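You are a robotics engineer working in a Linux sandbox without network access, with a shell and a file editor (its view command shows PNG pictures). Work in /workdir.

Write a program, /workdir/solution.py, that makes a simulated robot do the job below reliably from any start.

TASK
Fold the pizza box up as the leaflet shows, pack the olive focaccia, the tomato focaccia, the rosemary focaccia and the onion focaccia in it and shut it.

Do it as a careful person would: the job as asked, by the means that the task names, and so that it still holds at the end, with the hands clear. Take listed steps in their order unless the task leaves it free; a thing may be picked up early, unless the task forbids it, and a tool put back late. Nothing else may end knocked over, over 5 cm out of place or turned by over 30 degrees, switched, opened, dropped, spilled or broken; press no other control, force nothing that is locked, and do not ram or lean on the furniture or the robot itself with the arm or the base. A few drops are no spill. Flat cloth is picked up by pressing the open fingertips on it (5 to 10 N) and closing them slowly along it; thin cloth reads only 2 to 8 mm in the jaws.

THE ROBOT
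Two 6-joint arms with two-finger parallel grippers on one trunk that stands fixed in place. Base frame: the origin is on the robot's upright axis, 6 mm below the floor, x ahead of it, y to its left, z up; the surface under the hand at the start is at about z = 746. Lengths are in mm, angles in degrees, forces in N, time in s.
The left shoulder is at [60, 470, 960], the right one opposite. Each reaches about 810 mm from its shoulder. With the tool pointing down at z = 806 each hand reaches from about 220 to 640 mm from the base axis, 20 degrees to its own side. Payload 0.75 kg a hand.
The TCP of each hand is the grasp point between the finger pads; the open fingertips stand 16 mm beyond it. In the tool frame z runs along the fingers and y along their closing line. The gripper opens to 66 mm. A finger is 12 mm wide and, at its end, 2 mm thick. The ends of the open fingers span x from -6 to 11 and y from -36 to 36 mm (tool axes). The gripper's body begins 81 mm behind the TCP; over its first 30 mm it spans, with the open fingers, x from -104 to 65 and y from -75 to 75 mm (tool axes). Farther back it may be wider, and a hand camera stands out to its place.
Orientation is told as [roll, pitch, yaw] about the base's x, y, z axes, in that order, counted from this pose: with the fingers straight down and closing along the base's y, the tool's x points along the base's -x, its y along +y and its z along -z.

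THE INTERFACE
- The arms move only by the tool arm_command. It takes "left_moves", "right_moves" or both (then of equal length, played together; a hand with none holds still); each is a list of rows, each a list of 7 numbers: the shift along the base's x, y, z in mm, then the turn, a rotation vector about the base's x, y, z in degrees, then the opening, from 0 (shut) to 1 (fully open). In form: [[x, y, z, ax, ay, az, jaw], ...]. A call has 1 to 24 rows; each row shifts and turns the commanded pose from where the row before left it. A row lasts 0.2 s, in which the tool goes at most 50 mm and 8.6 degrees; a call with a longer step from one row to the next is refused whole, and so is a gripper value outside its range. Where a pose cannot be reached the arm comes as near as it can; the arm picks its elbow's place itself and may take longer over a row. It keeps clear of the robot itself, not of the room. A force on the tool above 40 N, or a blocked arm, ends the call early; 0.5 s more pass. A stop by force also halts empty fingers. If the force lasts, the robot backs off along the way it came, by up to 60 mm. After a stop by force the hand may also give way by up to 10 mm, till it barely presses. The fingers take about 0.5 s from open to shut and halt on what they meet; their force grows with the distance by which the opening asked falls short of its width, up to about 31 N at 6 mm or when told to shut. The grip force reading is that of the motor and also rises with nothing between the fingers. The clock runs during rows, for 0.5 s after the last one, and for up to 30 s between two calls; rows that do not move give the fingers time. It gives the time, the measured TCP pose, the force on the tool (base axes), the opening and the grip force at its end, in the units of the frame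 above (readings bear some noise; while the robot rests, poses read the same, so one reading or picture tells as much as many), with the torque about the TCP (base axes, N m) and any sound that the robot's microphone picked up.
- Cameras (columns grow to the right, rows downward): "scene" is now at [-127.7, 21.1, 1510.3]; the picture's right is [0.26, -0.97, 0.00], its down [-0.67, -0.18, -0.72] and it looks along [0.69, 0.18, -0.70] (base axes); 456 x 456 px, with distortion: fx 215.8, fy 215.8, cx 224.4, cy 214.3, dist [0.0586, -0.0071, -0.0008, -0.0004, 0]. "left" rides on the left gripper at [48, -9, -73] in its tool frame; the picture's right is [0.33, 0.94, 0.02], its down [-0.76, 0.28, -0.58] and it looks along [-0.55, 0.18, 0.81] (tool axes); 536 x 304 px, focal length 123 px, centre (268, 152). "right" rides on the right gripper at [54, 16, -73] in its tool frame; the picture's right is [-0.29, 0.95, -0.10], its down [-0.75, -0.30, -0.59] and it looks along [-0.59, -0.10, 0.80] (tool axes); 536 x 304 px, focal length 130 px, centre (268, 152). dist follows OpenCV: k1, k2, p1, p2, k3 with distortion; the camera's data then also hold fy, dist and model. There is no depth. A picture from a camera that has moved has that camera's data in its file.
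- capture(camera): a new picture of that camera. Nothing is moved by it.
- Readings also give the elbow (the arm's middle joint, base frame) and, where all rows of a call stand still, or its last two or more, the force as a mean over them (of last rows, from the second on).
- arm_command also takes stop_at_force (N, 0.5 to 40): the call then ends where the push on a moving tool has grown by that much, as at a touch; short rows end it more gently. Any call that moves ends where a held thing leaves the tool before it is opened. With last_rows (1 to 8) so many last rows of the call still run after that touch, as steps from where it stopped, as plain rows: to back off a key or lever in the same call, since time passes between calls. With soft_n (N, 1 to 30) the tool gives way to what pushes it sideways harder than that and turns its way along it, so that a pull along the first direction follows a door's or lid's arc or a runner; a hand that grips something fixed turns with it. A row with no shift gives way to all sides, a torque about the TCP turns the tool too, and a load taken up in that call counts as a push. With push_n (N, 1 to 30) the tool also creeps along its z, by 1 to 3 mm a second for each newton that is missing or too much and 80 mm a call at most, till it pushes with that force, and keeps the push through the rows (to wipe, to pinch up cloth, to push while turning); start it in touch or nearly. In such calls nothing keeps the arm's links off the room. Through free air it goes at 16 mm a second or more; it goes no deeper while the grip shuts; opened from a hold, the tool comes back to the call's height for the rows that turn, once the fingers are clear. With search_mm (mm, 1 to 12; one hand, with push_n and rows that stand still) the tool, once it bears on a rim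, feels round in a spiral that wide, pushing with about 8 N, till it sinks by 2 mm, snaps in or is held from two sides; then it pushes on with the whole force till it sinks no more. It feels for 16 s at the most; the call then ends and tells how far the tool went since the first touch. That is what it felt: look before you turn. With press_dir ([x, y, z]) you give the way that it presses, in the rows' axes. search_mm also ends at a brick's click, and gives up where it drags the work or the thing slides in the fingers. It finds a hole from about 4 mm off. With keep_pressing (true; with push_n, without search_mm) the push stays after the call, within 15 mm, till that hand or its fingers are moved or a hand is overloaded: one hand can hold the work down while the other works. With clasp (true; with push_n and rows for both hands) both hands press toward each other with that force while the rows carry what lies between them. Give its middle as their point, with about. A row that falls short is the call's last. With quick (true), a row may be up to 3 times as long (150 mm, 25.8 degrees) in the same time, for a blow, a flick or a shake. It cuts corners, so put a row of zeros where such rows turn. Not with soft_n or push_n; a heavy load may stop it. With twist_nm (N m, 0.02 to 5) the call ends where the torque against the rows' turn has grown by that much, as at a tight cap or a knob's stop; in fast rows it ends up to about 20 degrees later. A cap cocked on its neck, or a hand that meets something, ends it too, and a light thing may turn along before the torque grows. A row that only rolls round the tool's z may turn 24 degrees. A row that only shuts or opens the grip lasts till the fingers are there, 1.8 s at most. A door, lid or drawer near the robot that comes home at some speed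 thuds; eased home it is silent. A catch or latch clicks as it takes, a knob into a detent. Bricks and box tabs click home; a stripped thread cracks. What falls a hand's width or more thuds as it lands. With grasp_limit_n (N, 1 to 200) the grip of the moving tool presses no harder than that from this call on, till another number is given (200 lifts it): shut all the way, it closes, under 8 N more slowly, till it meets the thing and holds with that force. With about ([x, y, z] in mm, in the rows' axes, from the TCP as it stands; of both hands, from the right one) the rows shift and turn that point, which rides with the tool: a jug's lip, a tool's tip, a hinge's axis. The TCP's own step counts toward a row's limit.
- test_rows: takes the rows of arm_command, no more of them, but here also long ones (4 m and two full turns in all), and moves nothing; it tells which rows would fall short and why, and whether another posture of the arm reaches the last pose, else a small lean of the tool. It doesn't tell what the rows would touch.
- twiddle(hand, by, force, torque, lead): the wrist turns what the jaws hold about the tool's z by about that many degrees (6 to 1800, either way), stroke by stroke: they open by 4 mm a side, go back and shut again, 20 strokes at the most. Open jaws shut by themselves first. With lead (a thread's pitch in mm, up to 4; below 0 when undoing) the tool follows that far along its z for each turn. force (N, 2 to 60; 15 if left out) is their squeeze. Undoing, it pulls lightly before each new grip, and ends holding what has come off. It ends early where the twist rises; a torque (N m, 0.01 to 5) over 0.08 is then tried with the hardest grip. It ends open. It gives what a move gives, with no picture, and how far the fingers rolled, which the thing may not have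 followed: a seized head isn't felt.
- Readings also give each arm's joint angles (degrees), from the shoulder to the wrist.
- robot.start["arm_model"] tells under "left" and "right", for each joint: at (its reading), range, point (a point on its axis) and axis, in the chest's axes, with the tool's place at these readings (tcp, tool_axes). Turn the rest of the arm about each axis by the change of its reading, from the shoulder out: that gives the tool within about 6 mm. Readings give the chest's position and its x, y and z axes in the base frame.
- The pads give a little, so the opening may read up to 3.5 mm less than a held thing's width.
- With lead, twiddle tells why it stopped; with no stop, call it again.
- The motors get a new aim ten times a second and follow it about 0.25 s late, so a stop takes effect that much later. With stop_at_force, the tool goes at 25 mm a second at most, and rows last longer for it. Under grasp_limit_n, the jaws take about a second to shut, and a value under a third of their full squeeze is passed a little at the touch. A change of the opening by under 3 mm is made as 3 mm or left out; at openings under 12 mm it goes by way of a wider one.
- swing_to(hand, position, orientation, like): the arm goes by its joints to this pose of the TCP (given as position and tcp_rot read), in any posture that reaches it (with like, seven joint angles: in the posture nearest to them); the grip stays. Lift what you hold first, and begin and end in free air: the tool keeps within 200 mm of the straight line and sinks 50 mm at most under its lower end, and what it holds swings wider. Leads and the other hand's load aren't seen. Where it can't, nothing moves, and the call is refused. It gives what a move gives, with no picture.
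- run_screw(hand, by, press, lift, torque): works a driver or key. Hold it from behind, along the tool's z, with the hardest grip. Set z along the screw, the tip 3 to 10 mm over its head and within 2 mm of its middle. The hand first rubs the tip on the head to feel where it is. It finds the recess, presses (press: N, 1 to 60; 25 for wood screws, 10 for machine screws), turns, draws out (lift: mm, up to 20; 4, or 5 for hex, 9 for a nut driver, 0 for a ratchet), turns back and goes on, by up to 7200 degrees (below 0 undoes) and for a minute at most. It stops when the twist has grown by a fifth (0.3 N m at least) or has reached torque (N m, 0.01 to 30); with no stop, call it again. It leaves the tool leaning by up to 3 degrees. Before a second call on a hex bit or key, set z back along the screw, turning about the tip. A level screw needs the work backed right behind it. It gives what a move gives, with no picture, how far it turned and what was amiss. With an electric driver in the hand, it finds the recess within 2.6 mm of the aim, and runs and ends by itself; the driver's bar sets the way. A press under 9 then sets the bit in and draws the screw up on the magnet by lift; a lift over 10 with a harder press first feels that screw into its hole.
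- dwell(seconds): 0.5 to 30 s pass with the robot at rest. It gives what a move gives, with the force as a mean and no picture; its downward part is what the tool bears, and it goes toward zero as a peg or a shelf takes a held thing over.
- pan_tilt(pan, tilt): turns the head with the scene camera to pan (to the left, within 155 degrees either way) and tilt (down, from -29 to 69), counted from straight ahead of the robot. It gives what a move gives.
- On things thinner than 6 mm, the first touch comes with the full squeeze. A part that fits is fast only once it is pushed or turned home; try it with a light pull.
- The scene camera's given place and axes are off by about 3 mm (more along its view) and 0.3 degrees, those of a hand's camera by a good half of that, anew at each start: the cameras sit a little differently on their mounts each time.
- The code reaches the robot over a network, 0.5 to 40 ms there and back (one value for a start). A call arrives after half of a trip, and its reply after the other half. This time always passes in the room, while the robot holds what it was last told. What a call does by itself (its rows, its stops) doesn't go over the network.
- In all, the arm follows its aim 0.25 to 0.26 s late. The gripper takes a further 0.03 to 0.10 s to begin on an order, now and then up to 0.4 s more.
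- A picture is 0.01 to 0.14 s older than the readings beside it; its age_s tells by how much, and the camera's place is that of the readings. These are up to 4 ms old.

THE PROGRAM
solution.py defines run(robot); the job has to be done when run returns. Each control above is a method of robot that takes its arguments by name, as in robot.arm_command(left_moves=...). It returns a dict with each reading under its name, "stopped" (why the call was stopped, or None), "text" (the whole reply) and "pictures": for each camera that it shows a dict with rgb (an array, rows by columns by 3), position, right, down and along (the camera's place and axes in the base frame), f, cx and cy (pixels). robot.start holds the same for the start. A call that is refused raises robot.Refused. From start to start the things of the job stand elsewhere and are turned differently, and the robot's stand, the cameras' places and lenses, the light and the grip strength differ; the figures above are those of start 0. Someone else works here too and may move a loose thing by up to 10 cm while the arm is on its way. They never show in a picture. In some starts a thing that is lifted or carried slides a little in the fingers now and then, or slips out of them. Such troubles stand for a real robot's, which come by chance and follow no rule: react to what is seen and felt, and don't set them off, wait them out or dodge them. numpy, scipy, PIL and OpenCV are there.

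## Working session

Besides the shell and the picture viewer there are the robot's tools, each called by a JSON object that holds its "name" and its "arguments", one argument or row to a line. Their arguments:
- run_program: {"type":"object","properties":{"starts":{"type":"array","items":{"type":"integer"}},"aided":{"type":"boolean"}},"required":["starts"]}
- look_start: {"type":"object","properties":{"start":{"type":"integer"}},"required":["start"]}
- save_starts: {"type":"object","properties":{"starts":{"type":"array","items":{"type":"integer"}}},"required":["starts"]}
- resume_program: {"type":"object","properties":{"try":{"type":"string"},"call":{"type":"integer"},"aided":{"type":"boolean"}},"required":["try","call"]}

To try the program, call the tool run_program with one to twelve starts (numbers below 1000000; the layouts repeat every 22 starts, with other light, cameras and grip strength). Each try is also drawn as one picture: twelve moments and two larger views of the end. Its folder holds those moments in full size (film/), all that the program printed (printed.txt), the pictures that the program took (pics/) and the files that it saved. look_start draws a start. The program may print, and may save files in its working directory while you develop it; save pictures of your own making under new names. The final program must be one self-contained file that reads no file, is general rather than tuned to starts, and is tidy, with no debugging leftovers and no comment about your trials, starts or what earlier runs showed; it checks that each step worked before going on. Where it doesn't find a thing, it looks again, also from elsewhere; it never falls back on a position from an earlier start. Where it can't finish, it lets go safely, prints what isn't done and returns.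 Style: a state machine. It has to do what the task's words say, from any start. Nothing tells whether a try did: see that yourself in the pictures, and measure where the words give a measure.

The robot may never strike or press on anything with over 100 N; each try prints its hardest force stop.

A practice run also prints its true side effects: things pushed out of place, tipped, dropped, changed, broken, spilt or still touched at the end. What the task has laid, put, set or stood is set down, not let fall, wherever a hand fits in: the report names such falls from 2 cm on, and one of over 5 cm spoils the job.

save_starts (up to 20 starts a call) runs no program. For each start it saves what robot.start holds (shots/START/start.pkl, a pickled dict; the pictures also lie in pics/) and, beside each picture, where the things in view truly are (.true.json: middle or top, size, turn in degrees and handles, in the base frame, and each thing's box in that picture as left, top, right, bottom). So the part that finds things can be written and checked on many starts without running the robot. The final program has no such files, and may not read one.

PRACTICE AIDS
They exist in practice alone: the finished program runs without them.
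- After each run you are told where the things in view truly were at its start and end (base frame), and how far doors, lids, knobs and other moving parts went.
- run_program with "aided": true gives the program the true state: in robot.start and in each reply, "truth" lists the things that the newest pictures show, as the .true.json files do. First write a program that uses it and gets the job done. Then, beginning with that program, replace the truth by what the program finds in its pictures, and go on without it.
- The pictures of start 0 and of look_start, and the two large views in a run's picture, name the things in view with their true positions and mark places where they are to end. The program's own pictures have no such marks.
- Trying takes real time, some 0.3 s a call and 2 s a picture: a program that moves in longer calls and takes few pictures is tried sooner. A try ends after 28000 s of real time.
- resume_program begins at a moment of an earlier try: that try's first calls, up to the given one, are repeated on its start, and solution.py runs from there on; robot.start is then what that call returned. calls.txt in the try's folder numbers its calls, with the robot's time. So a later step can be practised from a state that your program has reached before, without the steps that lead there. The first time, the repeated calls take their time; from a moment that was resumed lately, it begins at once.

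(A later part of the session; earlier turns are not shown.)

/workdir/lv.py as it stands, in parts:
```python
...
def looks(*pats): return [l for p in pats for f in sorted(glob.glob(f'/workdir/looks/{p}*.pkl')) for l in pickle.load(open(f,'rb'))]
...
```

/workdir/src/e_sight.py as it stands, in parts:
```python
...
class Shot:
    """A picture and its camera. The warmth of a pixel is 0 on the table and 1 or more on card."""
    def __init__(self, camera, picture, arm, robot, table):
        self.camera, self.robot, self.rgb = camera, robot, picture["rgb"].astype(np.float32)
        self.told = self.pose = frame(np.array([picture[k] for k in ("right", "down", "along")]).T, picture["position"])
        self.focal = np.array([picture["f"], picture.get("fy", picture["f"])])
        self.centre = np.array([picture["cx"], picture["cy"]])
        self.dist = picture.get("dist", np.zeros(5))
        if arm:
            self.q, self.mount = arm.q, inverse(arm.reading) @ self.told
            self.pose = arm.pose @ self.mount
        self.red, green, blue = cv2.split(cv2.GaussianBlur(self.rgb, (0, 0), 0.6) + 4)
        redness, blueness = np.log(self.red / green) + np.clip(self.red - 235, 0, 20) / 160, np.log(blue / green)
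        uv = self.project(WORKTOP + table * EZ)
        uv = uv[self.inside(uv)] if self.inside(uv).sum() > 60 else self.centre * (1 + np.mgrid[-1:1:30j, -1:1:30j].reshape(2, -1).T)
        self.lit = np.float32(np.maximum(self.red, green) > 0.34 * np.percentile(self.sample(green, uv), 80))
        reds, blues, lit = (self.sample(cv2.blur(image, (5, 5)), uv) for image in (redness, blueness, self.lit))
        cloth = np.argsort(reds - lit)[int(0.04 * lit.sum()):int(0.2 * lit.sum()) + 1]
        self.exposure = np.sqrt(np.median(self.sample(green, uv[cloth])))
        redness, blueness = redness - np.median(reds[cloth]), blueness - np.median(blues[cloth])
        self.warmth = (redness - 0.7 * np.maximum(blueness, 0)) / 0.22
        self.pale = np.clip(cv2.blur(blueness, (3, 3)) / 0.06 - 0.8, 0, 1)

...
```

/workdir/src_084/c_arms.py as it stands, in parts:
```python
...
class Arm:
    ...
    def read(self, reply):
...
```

```bash
cd /workdir && cat src/a_head.py src/b_kin.py src/c_arms.py
```

```text
"""Folds a pizza box from its flat blank, packs four focaccias in it and shuts it."""
import collections
import contextlib
import enum
import functools
import itertools
import re

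import cv2
import numpy as np
from scipy.interpolate import interp1d
from scipy.ndimage import distance_transform_edt, map_coordinates
from scipy.spatial.distance import cdist
from scipy.spatial.transform import Rotation


class Trouble(Exception):
    """A step could not be carried out."""


# ---------------------------------------------------------------- geometry

EX, EY, EZ = np.eye(3)
ZERO = np.zeros(3)


def sind(a):
    return np.sin(np.radians(a))


def cosd(a):
    return np.cos(np.radians(a))


def acosd(c):
    return np.degrees(np.arccos(np.clip(c, -1, 1)))


def atan2d(y, x):
    return np.degrees(np.arctan2(y, x))


def wrap(a, period=360.0):
    return (a + period / 2) % period - period / 2


def excess(a):
    return np.maximum(a, 0)


def unit(v):
    v = np.asarray(v, float)
    return v / (np.linalg.norm(v, axis=-1, keepdims=True) + 1e-12)


def axis_turn(axis, angle):
    R = np.zeros(np.shape(angle) + (3, 3))
    i, j = (axis + 1) % 3, (axis + 2) % 3
    R[..., axis, axis] = 1
    R[..., i, i] = R[..., j, j] = cosd(angle)
    R[..., j, i] = sind(angle)
    R[..., i, j] = -R[..., j, i]
    return R


rx, ry, rz = (functools.partial(axis_turn, axis) for axis in range(3))


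def turn(vector):
    """Rotation matrix of a rotation vector in degrees."""
    return cv2.Rodrigues(np.radians(np.asarray(vector, float)))[0]


def turn_vector(R):
    return Rotation.from_matrix(R).as_rotvec(degrees=True)


def frame(R=np.eye(3), p=(0, 0, 0)):
    T = np.zeros(np.broadcast_shapes(np.shape(R)[:-2], np.shape(p)[:-1]) + (4, 4))
    T[..., :3, :3], T[..., :3, 3], T[..., 3, 3] = R, p, 1
    return T


def inverse(T):
    return frame(T[:3, :3].T, -T[:3, :3].T @ T[:3, 3])


def apply(T, points):
    """Takes a point or an array of points along with a motion, or a list of points with each of many motions."""
    shift = T[..., :3, 3] if np.ndim(points) == 1 else T[..., None, :3, 3]
    return np.asarray(points, float) @ np.swapaxes(T[..., :3, :3], -1, -2) + shift


def about(R, point):
    """The rigid motion that turns by R about a point."""
    return frame(R, np.asarray(point, float) - R @ point)


def blend(A, B, s, point=(0, 0, 0)):
    """The pose a share s of the way from A to B; the given tool point goes straight."""
    R = turn(s * turn_vector(B[:3, :3] @ A[:3, :3].T)) @ A[:3, :3]
    return frame(R, (1 - s) * apply(A, point) + s * apply(B, point) - R @ point)




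# ---------------------------------------------------------------- arm kinematics (for one pose or an array of them)

SIDE = {"left": 1, "right": -1}
OTHER = {"left": "right", "right": "left"}
DOWN = np.diag([-1.0, 1.0, -1.0])
FLANGE = np.array([[0, 0, 1.0], [0, 1, 0], [-1, 0, 0]])
UPPER_ARM, FOREARM, HAND = np.array([59.55, 0, 300.0]), 300.0, 199.8
JOINT_RANGE = np.array([[-175, 175], [-104, 70], [2, 178], [-175, 175], [3, 126], [-175, 175]])
BODY_FRONT, BODY_TOP = 178.0, 852.0
OPENING = 66.0
TIP = np.array([0.5, 0, 17.0])
FINGERS = np.array([(a * (5.5 + 0.37 * d), b * (2 + 0.36 * d), -d) for d in range(0, 61, 2) for a in (1, -1) for b in (1, -1)])


def shoulder(hand):
    return np.array([60.0, 470.0 * SIDE[hand], 959.9])


def wrist(hand, T):
    """The wrist as seen from the shoulder."""
    return T[..., :3, 3] - HAND * T[..., :3, 2] - shoulder(hand)


def forward(hand, q):
    """TCP pose at the six joint angles q."""
    s, q = -SIDE[hand], np.moveaxis(q, -1, 0)
    upper = rz(s * q[0]) @ ry(q[1])
    fore = upper @ ry(q[2] - 90)
    tool = fore @ rx(s * q[3]) @ ry(q[4]) @ rx(s * q[5])
    return frame(tool @ FLANGE, shoulder(hand) + upper @ UPPER_ARM + FOREARM * fore[..., 0] + HAND * tool[..., 0])


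def joints_for(hand, T):
    """Elbow-up joint angles for a TCP pose."""
    s, w = -SIDE[hand], wrist(hand, T)
    a, b, d = np.linalg.norm(UPPER_ARM), FOREARM, np.linalg.norm(w, axis=-1)
    crank, azimuth = atan2d(UPPER_ARM[0], UPPER_ARM[2]), atan2d(w[..., 1], w[..., 0])
    lift = acosd(w[..., 2] / d) - crank - acosd((a * a + d * d - b * b) / (2 * a * d))
    bend = 180 + crank - acosd((a * a + b * b - d * d) / (2 * a * b))
    M = ry(90 - lift - bend) @ rz(-azimuth) @ T[..., :3, :3] @ FLANGE.T
    return np.stack([s * azimuth, lift, bend, s * atan2d(M[..., 1, 0], -M[..., 2, 0]),
                     acosd(M[..., 0, 0]), s * atan2d(M[..., 0, 1], M[..., 0, 2])], -1)


def joint_margin(hand, T):
    """Degrees left to the nearest joint end, or millimetres to full stretch; negative out of reach."""
    q = joints_for(hand, T)
    return np.minimum(np.minimum(q - JOINT_RANGE[:, 0], JOINT_RANGE[:, 1] - q).min(-1),
                      602 - np.linalg.norm(wrist(hand, T), axis=-1))


def attitude(yaw, lean=0.0, toward=0.0):
    """Tool turned by yaw about the upright, its tips then swung by lean toward an azimuth."""
    return rz(toward) @ ry(-lean) @ rz(yaw - toward) @ DOWN


def tip_at(place, R, point=TIP):
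    """TCP pose that puts a tool point at a place."""
    return frame(R, np.asarray(place, float) - R @ point)


def pad(side, jaw=1.0):
    """Tool point at the end of one finger's pad."""
    return TIP + [0, side * jaw * OPENING / 2, 0]


def raised(T, height):
    return frame(p=height * EZ) @ T


def drawn_back(T, distance):
    return T @ frame(p=-distance * EZ)


def hull(hand, T, jaw=1.0):
    """Balls (x, y, z, radius) that cover the hand and the forearm."""
    w = jaw * OPENING / 2
    finger = [(0, 2, 12, 6), (0, 4, 0, 10), (9, 7, -18, 11), (-9, 7, -18, 11), (15, 11, -40, 14), (-15, 11, -40, 14), (0, 11, -60, 18)]
    balls = np.array([(x, s * (w + y), z, r) for s in (1, -1) for x, y, z, r in finger]
                     + [(0, y, -86, 22) for y in (-56, -28, 0, 28, 56)]
                     + [(48, 10, -84, 21), (48, -10, -84, 21), (-96, 0, -117, 34), (-55, 0, -117, 26)]
                     + [(0, 0, z, 40) for z in (-125, -160, -200)], float)
    centres, q = apply(T, balls[:, :3]), joints_for(hand, T)
    elbow = shoulder(hand) + rz(-SIDE[hand] * q[..., 0]) @ ry(q[..., 1]) @ UPPER_ARM
    centres = np.concatenate([centres, np.linspace(elbow, centres[..., -1, :], 6, False, axis=-2)], -2)
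    return np.insert(centres, 3, np.r_[balls[:, 3], [36] * 6], -1)


def sweep(hand, poses):
    return hull(hand, np.array(list(poses))).reshape(-1, 4)


def gap(a, b):
    """Least distance from a set of balls, or from each of many sets, to the balls b."""
    flat = a.reshape(-1, 4)
    return ((cdist(flat[:, :3], b[:, :3]) - b[:, 3]).min(1, initial=1e3) - flat[:, 3]).reshape(a.shape[:-1]).min(-1)


def unease(hand, T, jaw=1.0):
    """How awkward a pose is for an arm: 0 when it is comfortable and clear of the robot's body."""
    x, y, z, r = np.moveaxis(hull(hand, T, jaw)[..., :-6, :], -1, 0)
    sx, sy, sz = shoulder(hand)
    slab, pedestal = np.maximum(x - BODY_FRONT, z - BODY_TOP), np.maximum(np.hypot(x - sx, y - sy) - 68, z - sz - 55)
    body = (np.minimum(slab, pedestal) - r).min(-1)
    stretch = np.linalg.norm(wrist(hand, T), axis=-1)
    return excess(stretch - 530) / 4 + excess(195 - stretch) / 2 + 1.5 * excess(12 - joint_margin(hand, T)) + 2 * excess(18 - body)
# ---------------------------------------------------------------- moving the arms

JOINT_FRICTION = np.array([0.34, 0.72, 0.52, 0.15, 0.15, 0.3])
JOINT_STIFFNESS = np.array([1.25, 4.8, 3.7, 1.2, 2.0, 0.4])


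def sag(q):
    """How far each soft joint must be led to bear the arm's weight."""
    level = sind(q[1] + q[2])
    return np.array([0, -0.9 * sind(q[1] + 11) - 0.6 * level, -0.55 * level, 0, 0, 0])


class Arm:
    """What is known of one arm: readings, their errors and the pose last commanded."""

    def __init__(self, hand, reply):
        self.hand = hand
        self.zero, self.sense, self.bias = np.zeros((3, 6))
        self.jaw = 1.0
        self.push = np.zeros(3)
        self.read(reply)
        self.command = self.goal = self.reading
        self.aim = self.ordered = self.q_before = self.q

    def read(self, reply):
        h = self.hand
        R = Rotation.from_euler("xyz", reply[h + "_tcp_rot"], degrees=True).as_matrix() @ DOWN
        self.reading = frame(R, reply[h + "_position"])
        self.q = np.delete(reply[h + "_joint angles"], 2)
        exact = joints_for(h, self.reading)
        if np.abs(exact - self.q).max() < 2:
            self.q = exact
        self.force = np.array(reply.get(h + "_mean force", reply[h + "_force"]), float)
        self.width = reply[h + "_grip_width"]

    @property
    def pose(self):
        """Best estimate of where the tool truly is."""
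        return forward(self.hand, self.q + self.zero)

    def tip(self, point=TIP):
        return apply(self.pose, point)

    def lag(self):
        return apply(self.goal, TIP) - self.tip()

    def balls(self):
        """Balls that cover the whole arm."""
        balls = hull(self.hand, self.pose, self.width / OPENING)
        return np.vstack([balls, np.linspace(balls[-6] + [0, 0, 0, 14], [*shoulder(self.hand), 50], 7)])

    def levers(self, q):
        """How the fingertips move with each joint, in metres a radian."""
        here = apply(forward(self.hand, q), TIP)
        return np.array([apply(forward(self.hand, q + d), TIP) - here for d in 0.0573 * np.eye(6)])

    def strain(self, q):
        """How far each soft joint must be led to bear the arm and exert self.push."""
        return sag(q) + (self.levers(q) @ self.push / JOINT_STIFFNESS if self.push.any() else 0.0)

    def stiffness(self):
        """Newtons at the fingertips for each millimetre that they are held off their command."""
        levers = self.levers(self.q)
        return np.linalg.inv(17.45 * levers.T @ (levers / JOINT_STIFFNESS[:, None]))

    def row_to(self, goal, jaw, push):
        """The row that takes the tool to a true pose, leading each joint by its friction."""
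        q, self.push = joints_for(self.hand, goal) - self.zero, push
        self.sense = np.clip(self.sense + (q - self.aim) / 0.12, -1, 1)
        self.ordered = q + self.bias + JOINT_FRICTION * self.sense + self.strain(q)
        command = forward(self.hand, self.ordered)
        shift = command[:3, 3] - self.command[:3, 3]
        spin = turn_vector(command[:3, :3] @ self.command[:3, :3].T)
        share = min(1.0, 49 / (np.linalg.norm(shift) + 1e-9), 8.5 / (np.linalg.norm(spin) + 1e-9))
        self.command = frame(turn(share * spin) @ self.command[:3, :3], self.command[:3, 3] + share * shift)
        self.aim, self.goal, self.jaw = q, goal, jaw
        return [float(v) for v in (*(share * shift), *(share * spin), np.clip(jaw, 0, 1))]

    def learn(self):
        """In free air, splits each joint's lag behind its command into friction and sag."""
        lag = self.ordered - self.q - self.strain(self.q)
        sliding = self.sense * (self.q - self.q_before) > 0.12
        held = np.clip(self.bias, lag - JOINT_FRICTION, lag + JOINT_FRICTION)
        self.bias += 0.6 * (np.where(sliding, lag - JOINT_FRICTION * np.sign(self.sense), held) - self.bias)
        self.sense = np.clip((lag - self.bias) / JOINT_FRICTION, -1, 1)
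        self.aim = self.q.copy()


class Arms:
    """Moves both arms along paths of true poses."""

    def __init__(self, robot):
        self.robot = robot
        self.arm = {h: Arm(h, robot.start) for h in SIDE}
        self.sounds = []

    def __getitem__(self, hand):
        return self.arm[hand]

    def balls(self):
        return np.vstack([arm.balls() for arm in self.arm.values()])

    def take(self, reply):
        for arm in self.arm.values():
            arm.read(reply)
        self.sounds += [str(v) for k, v in reply.items() if "sound" in k or "heard" in k]
        return reply

    def chain(self, hand, marks, speed=30.0):
        """Cuts a path through marks of (pose, jaw, push) into rows; speed is in mm a row."""
        arm = self.arm[hand]
        rows = [(arm.goal, arm.jaw, arm.push)]
        for pose, jaw, push in marks:
            last, last_jaw, last_push = rows[-1]
            far = np.linalg.norm(pose[:3, 3] - last[:3, 3]) / speed
            spin = np.linalg.norm(turn_vector(pose[:3, :3] @ last[:3, :3].T)) / min(6.5, 1.5 + speed / 2)
            n = int(np.ceil(max(1, far, spin, 3 * abs(jaw - last_jaw), np.linalg.norm(push - last_push) / 3)))
            rows += [(blend(last, pose, s, TIP), last_jaw + s * (jaw - last_jaw), last_push + s * (push - last_push))
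                     for s in np.arange(1, n + 1) / n]
        return rows[1:]

    def steps(self, hand, poses, jaw=None, push=None, speed=30.0):
        arm = self.arm[hand]
        jaw = arm.jaw if jaw is None else jaw
        push = arm.push if push is None else np.asarray(push, float)
        return self.chain(hand, [(pose, jaw, push) for pose in poses or [arm.goal]], speed)

    def play(self, plans, **options):
        """Plays the steps of one or both hands together."""
        count = max(len(p) for p in plans.values())
        plans = {h: p + p[-1:] * (count - len(p)) for h, p in plans.items()}
        for h, plan in plans.items():
            self.arm[h].q_before = self.arm[h].q
            if joint_margin(h, np.array([step[0] for step in plan])).min() < -15:
                raise Trouble(f"a path of the {h} hand is out of reach")
        done = 0
        while done < count:
            rows = {h + "_moves": [self.arm[h].row_to(*s) for s in p[done:done + 24]] for h, p in plans.items()}
            reply = self.take(self.robot.arm_command(**rows, **options))
            slip = re.search(r"row (\d+).*left the tool", reply["stopped"] or "")
            if reply["stopped"]:
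                self.anchor(*SIDE)
                if not slip:
                    raise Trouble(reply["stopped"])
                plans = {h: plans.get(h, [(arm.goal, arm.jaw, arm.push)] * count) for h, arm in self.arm.items()}
            for hand in SIDE:
                if any(key.startswith(hand) and "out of reach" in key for key in reply):
                    self.anchor(hand)
                    if np.linalg.norm(self.arm[hand].lag()) > 25:
                        raise Trouble(f"the {hand} hand fell short of its goal")
            done = min(done + int(slip[1]), count - 1) if slip else done + 24

    def move(self, hand, *poses, jaw=None, push=None, speed=30.0, **options):
        self.play({hand: self.steps(hand, poses, jaw, push, speed)}, **options)

    def follow(self, hand, legs, speed=5.0, most=10.0):
        """Follows legs of (pose, jaw, expected load), pushing harder where the tool falls behind."""
        arm, extra = self.arm[hand], np.zeros(3)
        for leg in legs:
            self.play({hand: self.chain(hand, [(pose, jaw, load + extra) for pose, jaw, load in leg], speed)})
            extra += 0.6 * arm.stiffness() @ arm.lag()
            extra *= min(1.0, most / (np.linalg.norm(extra) + 1e-9))
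            yield extra

    def bear(self, hand, force, idle):
        """With the fingertips stuck on something, trims the push until the reading matches."""
        arm = self.arm[hand]
        for _ in range(2):
            missing = force + arm.force - idle
            if np.linalg.norm(missing) < 3.5:
                break
            self.move(hand, push=arm.push + 0.8 * missing)

    def settle(self, hand, within=1.5, tries=2):
        """In free air, corrects the command until the tool rests at its goal."""
        arm = self.arm[hand]
        for _ in range(tries):
            if np.linalg.norm(arm.lag()) < within:
                break
            arm.learn()
            self.move(hand, arm.goal)

    def reach(self, hand, *poses, within=1.5, **how):
        """Moves through free air and settles at the last pose."""
        plan = self.steps(hand, poses, **how)
        before = plan[-2][0] if len(plan) > 1 else self.arm[hand].goal
        end, *rest = plan[-1]
        self.play({hand: plan[:-1] + [(blend(before, end, s), *rest) for s in (0.6, 0.88, 1.0)]})
        self.settle(hand, within)

    def anchor(self, *hands):
        """Tells hands outright to stay where they are, so that the poses from which rows count are known."""
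        for hand in hands:
            arm = self.arm[hand]
            arm.aim, arm.ordered = arm.q, arm.q + sag(arm.q)
            arm.command = forward(hand, arm.ordered)
            angles = Rotation.from_matrix(arm.command[:3, :3] @ DOWN).as_euler("xyz", degrees=True)
            with contextlib.suppress(self.robot.Refused):
                self.take(self.robot.swing_to(hand=hand, position=arm.command[:3, 3].tolist(), orientation=angles.tolist(),
                                              like=np.insert(arm.ordered, 2, 0).tolist()))

    def nudge(self, hand, offset, **how):
        self.move(hand, frame(p=offset) @ self.arm[hand].goal, **how)

    def wait(self, seconds):
        self.take(self.robot.dwell(seconds=seconds))
```

```bash
cd /workdir && cat src/d_box.py src/f_room.py src/h_plan.py; cat t.py t2.py le.py lv.py
```

```text
# ---------------------------------------------------------------- the box

CARD = 3.0
ENDS = {"far": 1, "near": -1}


def symmetric(half):
    return half + [(-x, y) for x, y in half[::-1]]


def cutting_plan():
    """Each panel of the flat blank: its parent, a point on its crease, its way out from there, its outline."""
    plan = {
        "base": (None, (0, 0), (0, 1), symmetric([(101.5, -81.5), (101.5, 81.5)])),
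        "front": ("base", (0, -81.5), (0, -1), symmetric([(100.5, -129.6), (100.5, -81.5)])),
        "top": ("front", (0, -129.6), (0, -1), symmetric([(99.5, -136.4), (99.5, -129.6)])),
        "inner": ("top", (0, -136.4), (0, -1),
                  symmetric([(36, -181.7), (39, -184.8), (73, -184.8), (76, -181.7), (98, -181.7), (99, -136.4)])),
        "back": ("base", (0, 81.5), (0, 1), symmetric([(100.5, 81.5), (100.5, 129.7)])),
        "lid": ("back", (0, 129.7), (0, 1), symmetric([(97, 129.7), (97, 282.5)])),
        "flap": ("lid", (0, 282.5), (0, 1), symmetric([(95, 282.5), (79.3, 322.5)])),
    }
    for end, s in ENDS.items():
        for name, parent, crease, out, outline in (
                ("side", "base", (101.5, 0), (1, 0), [(101.5, -78), (149.8, -78), (149.8, 78), (101.5, 78)]),
                ("front ear", end + " side", (125, -78.1), (0, -1),
                 [(103, -137), (138.5, -137), (148.3, -118), (148.3, -78.1), (103, -78.1)]),
                ("back ear", end + " side", (125, 78.1), (0, 1),
                 [(103.5, 78.1), (147, 78.1), (147, 114), (136.5, 132.2), (103.5, 132.2)]),
                ("wing", "lid", (97, 206), (1, 0),
                 [(97, 135.5), (104.5, 135.5), (127, 161), (135.5, 179), (135.5, 262.5), (97, 276)])):
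            plan[f"{end} {name}"] = (parent, (s * crease[0], crease[1]), (s * out[0], out[1]),
                                     [(s * x, y) for x, y in outline[::s]])
    return {name: Panel(parent, np.array([*crease, 0.0]), np.array([*out, 0.0]), np.c_[outline, np.zeros(len(outline))])
            for name, (parent, crease, out, outline) in plan.items()}


Panel = collections.namedtuple("Panel", "parent crease out outline")
PANELS = cutting_plan()
CREASES, OUTS = (np.array([panel[k] for panel in PANELS.values()]) for k in (1, 2))


def rim_points():
    """Points along the panels' outlines: their panel numbers, places in the flat blank and ways out."""
    found = []
    for number, panel in enumerate(PANELS.values()):
        corners = panel.outline
        winding = np.sign(np.cross(corners, np.roll(corners, -1, 0))[:, 2].sum())
        for a, b in zip(corners, np.roll(corners, -1, 0)):
            length = np.linalg.norm(b - a)
            found += [(number, a + along * unit(b - a), winding * np.cross(unit(b - a), EZ))
                      for along in np.linspace(3.5, length - 3.5, int(length / 6))]
    return map(np.array, zip(*found))


def panel_chart():
    chart = np.full((700, 700), -1, np.int16)
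    for number, panel in enumerate(PANELS.values()):
        cv2.fillPoly(chart, [np.int32(np.rint(panel.outline[:, :2] + 350))], number)
    return chart


RIM_PANEL, RIM, RIM_OUT = rim_points()
PANEL_CHART = panel_chart()


def panel_at(points):
    """Numbers of the panels at points of the flat blank, -1 off it."""
    column, row = np.clip(np.rint(points[:, :2] + 350), 0, 699).astype(int).T
    return PANEL_CHART[row, column]


def carry(places, panels, points):
    """Takes points of the flat blank along with their panels."""
    return np.einsum("nij,nj->ni", places[panels, :3, :3], points) + places[panels, :3, 3]


@functools.lru_cache(4096)
def hinge(name, angle):
    panel = PANELS[name]
    return about(turn(angle * np.cross(panel.out, EZ)), panel.crease)


class Box:
    """Where the box is and how far each crease is folded. Its y points to the lid."""

    def __init__(self, pose, angle=None):
        self.pose = pose
        self.angle = dict(dict.fromkeys(PANELS, 0.0), **(angle or {}))

    def folded(self, angles):
        return Box(self.pose, dict(self.angle, **angles))

    def places(self):
        """For each panel, the motion that takes it from the flat blank to where it is."""
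        places = {None: self.pose}
        for name, panel in PANELS.items():
            places[name] = places[panel.parent] @ hinge(name, float(self.angle[name]))
        del places[None]
        return places

    def place(self, name):
        return self.places()[name]

    def springy(self):
        """The panels that may have given way since they were folded."""
        if self.angle["inner"] < 60:
            return [name for name in ("far side", "near side", "front", "top") if self.angle[name] > 5]
        return ["back", "lid"] * bool(self.angle["back"] > 5)

    def yaw(self):
        return atan2d(*self.pose[1::-1, 0])

    def way(self, vector):
        return self.pose[:3, :3] @ np.asarray(vector, float)

    def balls(self):
        """Balls along the rims of the panels."""
        points = carry(np.array(list(self.places().values())), RIM_PANEL[::2], RIM[::2])
        return np.c_[points, np.full(len(points), CARD / 2)]




# ---------------------------------------------------------------- the focaccias and the room

PIECE = np.array([57.0, 43.5, 21.0])
BOARD = 12.0
CORNERS = np.array([(1, 1, 0), (-1, 1, 0), (-1, -1, 0), (1, -1, 0)])
TOPPINGS = np.array(list(itertools.product((-17.5, 0, 17.5), (-10.5, 10.5), [0])))
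CRUST = np.array(list(itertools.product((-24, -8.7, 8.7, 24), (-18, 0, 18), [0])))
BRINKS = np.array([np.linspace(c, np.roll(c, 1, 0), 9, axis=1)[:, 2:-2] for c in (CORNERS * (PIECE / 2 + d) for d in (-3, 3.5))])


def patch(size, step):
    """Points that cover a level rectangle about the origin."""
    x, y = (np.linspace(-s / 2, s / 2, int(s / step) + 1) for s in size)
    return np.stack(np.meshgrid(x, y, [0.0], indexing="ij"), -1)[:, :, 0]


def find_pieces(shot, centre, span):
    """Poses of the golden oblongs with six toppings that a shot shows in a level square about a centre, the plainest first."""
    points = patch((span, span), 1.5) + centre
    uv = shot.project(points + PIECE[2] / 2 * EZ)
    golden = cv2.GaussianBlur(shot.sample(np.sqrt(shot.rgb) @ [1, 0, -1], uv) / shot.exposure, (0, 0), 0.8)
    dough = cv2.GaussianBlur(shot.sample(np.log(shot.rgb + 15) @ [0.4, 1, -0.4], uv), (0, 0), 0.7)
    spotty = cv2.GaussianBlur(cv2.morphologyEx(dough, cv2.MORPH_BLACKHAT, cv2.getStructuringElement(cv2.MORPH_ELLIPSE, (13, 13))), (0, 0), 1.8)
    in_view = np.float32(shot.inside(uv))

    def at(image, poses, marks):
        cells = (apply(poses, marks.reshape(-1, 3)) - points[0, 0])[..., :2] / 1.5
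        return map_coordinates(image, np.moveaxis(cells, -1, 0), order=1).reshape(-1, *marks.shape[:-1])

    def likeness(poses):
        toppings = np.sort(excess(at(spotty, poses, TOPPINGS) - 0.8 * at(spotty, poses, CRUST).mean(1, keepdims=True)))
        sides = excess(-np.diff(at(golden, poses, BRINKS).mean(-1), axis=1)[:, 0]) + 0.02
        return (toppings[:, :4] * sides).prod(1) ** 0.125 * at(in_view, poses, BRINKS[0]).min((1, 2))

    busy = cv2.blur(spotty, (25, 25))[::2, ::2]
    poses = frame(rz(np.arange(-90, 90, 7.5))[:, None], points[::2, ::2][busy >= min(0.02, busy.max())]).reshape(-1, 4, 4)
    shifts = np.array([frame(rz(yaw), shift) for yaw in np.arange(-6, 7, 1.5) for shift in patch((6, 6), 1).reshape(-1, 3)])
    scores, found = likeness(poses), []
    while scores.max() > 0.07:
        near = poses[scores.argmax()] @ shifts
        found.append(near[likeness(near).argmax()])
        scores[np.linalg.norm(poses[:, :3, 3] - found[-1][:3, 3], axis=1) < 43] = 0
    return found


def blobs(mask, least):
    """The convex hulls of the connected parts of a mask over GRID that cover at least so many square centimetres."""
    count, labels, stats, _ = cv2.connectedComponentsWithStats(cv2.morphologyEx(np.uint8(mask), cv2.MORPH_OPEN, np.ones((3, 3))))
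    areas = stats[:, cv2.CC_STAT_AREA] * CELL ** 2 / 100
    return [convex(labels == n) for n in np.argsort(-areas) if n and areas[n] >= least]


def convex(mask):
    return cv2.fillConvexPoly(np.uint8(mask), cv2.convexHull(cv2.findNonZero(np.uint8(mask))), 1) > 0


class Room:
    """The table, the board and the leaflet, as the scene camera shows them beside the box."""

    def __init__(self, shot, box):
        self.level = box.pose[2, 3] - CARD / 2
        card, hidden, warmth, pale, lit, green = (shot.from_above(image, self.level) for image in (
            shot.cover(box), shot.hidden, shot.warmth, shot.pale, shot.lit, shot.rgb[..., 1]))
        open_view = (hidden < 0.5) & (cv2.dilate(card, np.ones((5, 5))) < 0.5) & shot.inside(shot.project(GRID + self.level * EZ))
        cloth = np.uint8(open_view & (warmth < 0.5) & (pale < 0.5) & (lit > 0.5))
        self.table = blobs(cv2.morphologyEx(cloth, cv2.MORPH_OPEN, np.ones((7, 7))) + cv2.dilate(card, np.ones((9, 9))) > 0.5, 0)[0]
        self.inland = CELL * (distance_transform_edt(self.table) - distance_transform_edt(~self.table))
        bright = green * cv2.GaussianBlur(1.0 * cloth, (0, 0), 22) > 1.2 * cv2.GaussianBlur(green * cloth, (0, 0), 22)
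        tall = blobs(open_view & bright & (GRID[..., 0] > box.pose[0, 3] + 60), 60)
        self.leaflet = np.any([0 * bright] + [blob for blob in tall if blob[-10:].any() and self.inland[blob].max() > 25], 0)
        boards = blobs(open_view & (warmth > 0.7) & ~self.leaflet & (self.inland > 8), 150)
        if not boards:
            raise Trouble("the serving board was not found")
        self.board = boards[0]
        self.ramp = np.zeros(bright.shape)
        inward = unit((shot.pose[:3, 3] - GRID) * [1, 1, 0])
        for depth in np.arange(0, 170, CELL):
            self.ramp[self.leaflet[cell_of(GRID + depth * inward)]] = 12 + 1.55 * depth
        self.furnish(None)

    def search_spots(self):
        """Where to look for focaccias: the near and the far half of the board, then all round it."""
        centre = GRID[self.board].mean(0) + (self.level + BOARD) * EZ
        out = unit((centre - shoulder("right")) * [1, 1, 0])
        spots = [centre + rz(a) @ out * r for a, r in [(180, 40), (0, 40)] + [(a, 125) for a in range(90, 450, 60)]]
        return spots[:2] + [spot for spot in spots[2:] if spot[0] > 270 and np.linalg.norm((spot - shoulder("right"))[:2]) < 680]

    def furnish(self, pieces):
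        """Works out the distance to all things, with the focaccias at these poses or else anywhere on the board."""
        self.pieces = pieces
        height = np.maximum(self.ramp, self.board * (BOARD + (PIECE[2] if pieces is None else 0)))
        for pose in pieces or ():
            height[cell_of(apply(pose, patch(PIECE[:2], 2)))] = BOARD + PIECE[2]
        coarse = cv2.dilate(height, np.ones((2, 2)))[::2, ::2]
        self.distance = distance_transform_edt(coarse[..., None] <= np.arange(-4, 360, 2 * CELL).clip(0) - 1e-3 * (coarse[..., None] > 0), 2 * CELL)

    def gap(self, balls):
        """Least distance from a set of balls, or from each of many sets, to the things on the table."""
        index = (balls[..., :3] - GRID[0, 0] - self.level * EZ) / (2 * CELL)
        return (map_coordinates(self.distance, np.moveaxis(index, -1, 0), order=1, mode="nearest") - balls[..., 3]).min(-1)


# ---------------------------------------------------------------- the leaflet's steps and where to do them

Step = collections.namedtuple("Step", "name skill part result least")


def both_ends(name, skill, kind, result, least):
    return [Step(name.format(part), skill, part, {part: result}, {part: least}) for part in (f"{end} {kind}" for end in ENDS)]


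STEPS = [
    *both_ends("raising the {}", "fold_side", "side", 83, 67),
    *both_ends("folding in the {}", "fold_front_ear", "front ear", 86, 74)[::-1],
    Step("creasing the front wall", "crease_front", None, {"front": 35}, {"front": 26}),
    Step("bending up the inner wall", "hook_inner", None, {"front": 12, "top": 66}, {"top": 50}),
    Step("rolling the front wall over", "roll_inner", None,
         {"front": 90, "top": 85, "inner": 95, **{f"{end} {part}": 90 for end in ENDS for part in ("side", "front ear")}}, {}),
    *both_ends("folding in the {}", "fold_back_ear", "back ear", 95, 85),
    Step("raising the back wall", "raise_back", None, {"back": 40}, {"back": 30}),
    *both_ends("folding in the {}", "fold_wing", "wing", 99, 80),
    Step("folding in the flap", "fold_flap", None, {"flap": 69, "back": 33}, {"flap": 55}),
    Step("packing the focaccias", "pack", None, {}, {}),
    Step("shutting the lid", "shut_lid", None, {"back": 88, "lid": 92, "flap": 87}, {"lid": 82}),
]
PLACES = np.array([frame(rz(yaw), [x, y, 0]) for x in range(290, 451, 10) for y in range(0, 281, 14) for yaw in range(-48, 25, 6)])
SHIFT_COST = 50.0


def pressing(hand, *spots):
    """Ways for shut fingers to press on points of the box."""
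    ways = [attitude(-out * SIDE[hand], lean, -out * SIDE[hand]) for lean, out in ((5, 55), (22, 55), (35, 55), (44, 55), (35, 95), (44, 95))]
    return hand, 0.0, [[tip_at(spot, R) for spot in spots] for R in ways]


def reaches(box, step):
    """The reaches that a step needs, each as a hand, its opening and several ways to do it, given by their poses."""
    part = step.part
    holding = "right", 0.6, [[front_grip(box, lean)] for lean in GRIP_LEANS]
    if step.skill == "fold_side":
        crease, out = PANELS[part].crease + PRYING_SPOT, PANELS[part].out
        poses = [prying_pose(box, part, crease + 60 * out)] + [side_stroke(box, part, crease, a)[0] for a in (60, 152)]
        return [("left", 1.0, [poses]), pressing("right", -22 * out - 104 * EY)]
    if step.skill == "fold_front_ear":
        end = np.sign(PANELS[part].crease[0])
        return [pressing("left", (85 * end, 25, 0)), pressing("right", (122 * end, -120, 20), (82 * end, -40, 20))]
    if step.skill == "crease_front":
        return [("left", 1.0, [[tipping_stroke(box, end, a)[0] for a in (0, 72)] for end in (1, -1)]), pressing("right", (0, -99, 0))]
    if step.skill == "hook_inner":
        return [("left", 0.0, [[pinning_pose(box, 14), drawn_back(pinning_pose(box, 45), 55)]]),
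                ("right", 0.0, [[hooking_stroke(box, lean, *at)[0] for at in ((35, 32), (14, 136))] for lean in GRIP_LEANS])]
    if step.skill == "roll_inner":
        return [pressing("left", (0, 35, 0)),
                ("right", 1.0, [rolling_poses(box, leans) for leans in ROLL_LEANS])]
    if step.skill == "fold_back_ear":
        end = np.sign(PANELS[part].crease[0])
        return [holding, pressing("left", (122 * end, 120, 20), (85 * end, 40, 20))]
    if step.skill == "raise_back":
        return [holding, ("left", 1.0, [[frame(p=45 * EY) @ drawn_back(raising_pose(box, 8), 45), raising_pose(box, 103)]])]
    if step.skill == "fold_wing":
        poses = [drawn_back(twisting_pose(box, part, a), d) for a, d in ((0, 70), (0, 0), (124, 0), (72, 70))]
        return [holding, ("left", 1.0, [poses + [drawn_back(flattening_pose(box, part, 30, 14), 90), flattening_pose(box, part, 41, 63)]])]
    if step.skill == "fold_flap":
        return [holding, ("left", 1.0, [[drawn_back(twisting_pose(box, "flap", a), d) for a, d in ((0, 70), (124, 0), (72, 70))]])]
    if step.skill == "pack":
        return [("right", 0.8, [[piece_grip(slot_pose(box, slot), pitch)] for pitch in slot_pitches(slot)]) for slot in SLOTS]
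    return [("left", 1.0, [[closing_stroke(box, slope)[0] for slope in (28, 90, 180)]]),
            ("right", 1.0, [[fence_pose(box, -101.5, -43, 46, 52), fence_pose(box, -20, -108, 40), fence_pose(box, -20, -70, 62)]])]


def cramp(distance):
    return 1.5 * excess(20 - distance) + 4 * excess(10 - distance)


def awkwardness(room, hand, T, jaw=1.0):
    return unease(hand, T, jaw) + cramp(room.gap(hull(hand, T, jaw)) + 6)


def effort(room, hand, T, jaw=1.0):
    """How awkward it is to pass through a row of poses without a joint running out of turn."""
    return awkwardness(room, hand, T, jaw).max(-1) + excess(np.ptp(joints_for(hand, T), axis=-2).max(-1) - 215) / 2


def lid_cramp(place, T):
    """How near the lid comes to the left forearm when that hand, at pose T, has tipped up the box at a place."""
    elbow, end = np.moveaxis(hull("left", T)[..., [-6, -7], :3], -2, 0)
    x, y, z = np.moveaxis((np.linspace(elbow, end, 20, axis=-2) - apply(place, [PANELS["front"].crease])) @ place[..., :3, :3], -1, 0)
    x, radius = np.abs(x), np.hypot(y, z)
    return cramp(np.max([x - 135, radius - 404, (x + radius - 480) / 1.41, z * cosd(72) - y * sind(72)], 0).min(-1) - 18)


def place_costs(room, number, places):
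    """How ill each of the places of the box suits a step."""
    step, places = STEPS[number], raised(places, room.level + CARD / 2)
    box = Box(np.eye(4), {name: angle for done in STEPS[:number] for name, angle in done.result.items()})
    ends, costs = [1, -1] if number > 1 else [1], []
    sliding = "left", 0.7, [[side_grip(box, end, 35, pitch, -6)] for end in ends for pitch in (0, -30)]
    for hand, jaw, ways in reaches(box, step) + [sliding]:
        poses = places[:, None, None] @ np.array(ways)
        fouling = lid_cramp(places[:, None], poses[:, :, -1]) if step.skill == "crease_front" and not costs else 0
        costs.append((effort(room, hand, poses, jaw) + fouling).min(1))
    rim = box.balls()[:, :3]
    points = apply(places, rim)
    costs.append(cramp(room.gap(np.insert(points, 3, 0, -1))))
    costs.append(excess(np.where(rim[:, 2] > 8, BODY_FRONT + 25, BODY_FRONT - 35) - points[..., 0]).max(1))
    feet = [*CORNERS * [112 if step is STEPS[-1] else 90, 80, 0]] + ([180 * PANELS[step.part].out] if step.skill == "fold_side" else [])
    costs.append(excess(-room.inland[cell_of(apply(places, feet))]).max(1))
    return (np.array(costs) ** 3).sum(0) / 50 + 20 * places[:, 1, 0] ** 2


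class Planner:
    """Chooses the places for the box so that the steps are easy and it is seldom shifted."""

    def __init__(self, room):
        self.room = room
        self.costs = functools.cache(lambda number: place_costs(room, number, PLACES))

    def better_place(self, number, pose):
        """Where to shift the box before a step, or None if it can stay."""
        here, ahead = raised(pose, -pose[2, 3])[None], 0.0
        for later in range(len(STEPS) - 1, number - 1, -1):
            total = np.r_[self.costs(later), place_costs(self.room, later, here)] + ahead
            ahead = np.minimum(total, total[:-1].min() + SHIFT_COST)
        return raised(PLACES[total[:-1].argmin()], pose[2, 3]) if total[-1] > ahead[-1] else None
from le import *
def f(l):
    B=Box(*l['expect']);S=[s for s in shots_of(l) if s.camera not in l['busy'] or len(l['busy'])>1];S=S[1:]+S[:1] if S[0].camera=='scene' else S
    st=STEPS[l['step']];check=all(B.angle[k]==v for k,v in st.result.items())
    return measure(B,S,({k:0 for k in st.least} if check else st.result) if l['changed'] else {},12 if check else 3)
if __name__=='__main__': evaluate(f,sys.argv[1:])
from le import *
ims=[]
for i in sys.argv[1:]:
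    l=[l for t in('look','glance') for l in cases(['0'+i.split('#')[0]],t) if l['id'][1:].startswith(i+'s')][0];T=Box(*l['true'])
    for s in shots_of(l)[-3:]:
        ims.append(tile(s,[T,T],l['id'],260));s.rgb=np.stack([127+127*s.cardness,127+127*s.cardness,255*s.hidden],-1);ims.append(tile(s,[T],'',260))
sheet(ims)
from lv import *
import time,multiprocessing as mp
short=lambda k:''.join(w[0] for w in k.split()) if ' ' in k else k
def cases(pats,tag='look'):
    L=[l for l in looks(*pats)];out=[]
    for i,l in enumerate(L):
        if l['tag']!=tag: continue
        prev=[p for p in L[:i] if p['run']==l['run'] and p['tag']=='look']
        l['changed']=[k for k in STEPS[l['step']].result if prev and (l['expect'][1][k]!=prev[-1]['true'][1][k] or abs(l['expect'][1][k]-l['true'][1][k])>8)]
        if l['changed']: l['changed']=list(STEPS[l['step']].result)
        l['id']=f"{l['run']}#{l['n'][0]}s{l['step']}";out.append(l)
    return out
def perr(B,T):
    E=inverse(T)@B.pose;return np.array([*E[:2,3],atan2d(E[1,0],E[0,0])])
def report(C,R,lim=(3.5,1.5,7)):
    P=np.array([perr(r[0],l['true'][0]) for l,r in zip(C,R)]);print(len(C),'pose',np.percentile(np.abs(P),[50,90,100],axis=0).T.round(1).tolist(),'fit',np.percentile([r[1] for r in R],[0,5,50]).round(2).tolist())
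    A=collections.defaultdict(list);bad=[]
    for l,r,p in zip(C,R,P):
        t=''
        for k in PANELS:
            e=r[0].angle[k]-l['true'][1][k]
            if k in l['changed']: A[short(k)].append(e)
            if abs(e)>lim[2] and (k in l['changed'] or l['step']<14) and l['true'][1][k]>-5: t+=f" {short(k)}{'*'*(k in l['changed'])}={r[0].angle[k]:.0f}/{l['true'][1][k]:.0f}"
        if np.hypot(*p[:2])>lim[0] or abs(p[2])>lim[1]: t+=f' P{p.round().astype(int).tolist()}f{r[1]:.2f}'.replace(', ',',')
        if t: bad.append(l['id'][1:]+t)
    print(' '.join(f'{k}:{np.median(v):.0f}±{np.percentile(np.abs(v),80):.0f}' for k,v in A.items()));print(len(bad),'; '.join(bad[:28]))
def _one(i): return F(C[i])
def evaluate(f,pats,tag='look',**k):
    global C,F
    C,F=cases(pats,tag),f;t=time.time()
    with mp.Pool(2) as p: R=p.map(_one,range(len(C)),4)
    print(f'{(time.time()-t)*2/len(C):.1f}s',end=' ');report(C,R,**k);pickle.dump({l['id']:(r[0].pose,r[0].angle) for l,r in zip(C,R)},open('/tmp/last.pkl','wb'));return C,R
def show(ids):
    last=pickle.load(open('/tmp/last.pkl','rb'));ims=[]
    for i in ids.split():
        l=[l for t in('look','glance') for l in cases(['0'+i.split('#')[0]],t) if l['id'][1:].startswith(i+'s')][0];T=Box(*l['true'])
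        ims+=[tile(s,[T,Box(*last[l['id']])],l['id'],260) for s in (shots_of(l)*2)[:3]]
    sheet(ims)
import glob,pickle,sys
exec(''.join(open(f).read() for f in sorted(glob.glob('/workdir/src/[a-h]_*.py'))))
from PIL import Image
np.set_printoptions(precision=1,suppress=True,linewidth=220)
def looks(*pats): return [l for p in pats for f in sorted(glob.glob(f'/workdir/looks/{p}*.pkl')) for l in pickle.load(open(f,'rb'))]
def shots_of(l):
    out=[]
    for o in l['shots']:
        s=Shot(o['camera'],o['pic'],None,o['robot'],o['level']);s.pose=o['pose'];out.append(s)
    return out
def tile(s,boxes,text='',size=300,extra=None):
    B=boxes[0];uv=s.project(B.balls()[:,:3]);uv=uv[s.inside(uv)] if s.inside(uv).sum()>5 else np.array([[100,0],[400,300.]])
    c=(uv.min(0)+uv.max(0))/2;k=size/(np.ptp(uv,axis=0).max()*1.15+6);M=np.array([[k,0,size/2-k*c[0]],[0,k,size/2-k*c[1]]])
    im=cv2.warpAffine(np.uint8(255*(s.rgb/255)**.85),M,(size,size),flags=cv2.INTER_CUBIC)
    for B,col in zip(boxes[1:],[(0,255,255),(255,0,255),(0,0,255)]):
        for p in s.rims(B)[2]: cv2.circle(im,tuple(int(v) for v in np.rint(M@[*p,1])),1,col,-1)
    if s.camera!='scene': im=im[::-1,::-1].copy()
    cv2.putText(im,text,(3,12),0,.45,(255,255,0));return im
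def sheet(ims,n=6):
    ims=ims+[ims[0]*0]*(-len(ims)%n);Image.fromarray(np.vstack([np.hstack(ims[i:i+n]) for i in range(0,len(ims),n)])).save('/workdir/pics/m.png')

_CR=np.array([p.crease for p in PANELS.values()]);_OUT=np.array([p.out for p in PANELS.values()])
def PANEL_AT_CREASE(panel,flat): return ((flat-_CR[panel])*_OUT[panel]).sum(1)>1
```

```bash
cd /workdir && ls looks | tr '\n' ' ' && cat > t3.py <<'E'
from lv import *
src=open('src/e_sight.py').read().replace("        redness, blueness = redness - np.median","        self.ref=(np.median(reds[cloth]),np.median(blues[cloth]))\n        redness, blueness = redness - np.median")
exec(src)
for run in sys.argv[1:]:
    R=collections.defaultdict(list)
    for l in looks(run):
        for o in l['shots']:
            s=Shot(o['camera'],o['pic'],None,o['robot'],o['level']);R[o['camera']].append([*s.ref,s.exposure/100])
    print(run,' | '.join(f"{c} "+' '.join(str(np.rint(100*np.percentile(np.array(v)[:,k],[0,10,50,90,100])).astype(int)) for k in (0,1)) for c,v in R.items()))
E
export OMP_NUM_THREADS=1; python3 t3.py 083_47 084_28 084_31 084_36 084_43 082_22
```

```text
081_0.pkl 081_1.pkl 081_2.pkl 081_4.pkl 082_22.pkl 082_23.pkl 082_25.pkl 082_27.pkl 082_29.pkl 082_37.pkl 083_44.pkl 083_47.pkl 083_49.pkl 083_51.pkl 083_59.pkl 084_28.pkl 084_31.pkl 084_36.pkl 084_43.pkl 083_47 scene [-15 -15 -15 -14 -14] [-19 -17 -17 -16 -16] | left [-16 -12 -10  19  20] [-25 -24 -19 -17  -8] | right [-29 -29 -25   4  12] [-25 -21 -14 -13 -13]
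084_28 scene [-21 -21 -20 -20 -19] [-22 -19 -18 -18 -17] | left [-26 -25 -20 -15  -8] [-27 -26 -24 -22 -19] | right [-18 -17 -16 -15 -13] [-17 -14 -10  -8  -7]
084_31 scene [-14 -14 -14 -13 -12] [-7 -5 -5 -5 -5] | left [-15 -14 -12  -9   3] [-14 -13 -11 -10 -10] | right [-15 -15 -14 -12  -4] [-8 -7 -5 -5 -4]
084_36 scene [-10 -10  -9  -8  -8] [-17 -15 -14 -14 -13] | left [-16 -15 -13 -10  21] [-24 -24 -22 -21 -21] | right [-21 -21 -20 -17   7] [-24 -23 -20 -19 -18]
084_43 scene [-16 -15 -15 -15 -15] [-22 -22 -21 -20 -20] | left [-18 -17 -16 -14   9] [-39 -27 -26 -24 -24] | right [-9 -9 -9 -8  6] [-27 -21 -21 -20 -20]
082_22 scene [-15 -15 -14 -13 -13] [-20 -19 -19 -18 -18] | left [-10 -10  -9  -8  28] [-40 -20 -18 -17 -17] | right [-5 -5 -4 15 31] [-32 -15 -11 -11  -2]
```

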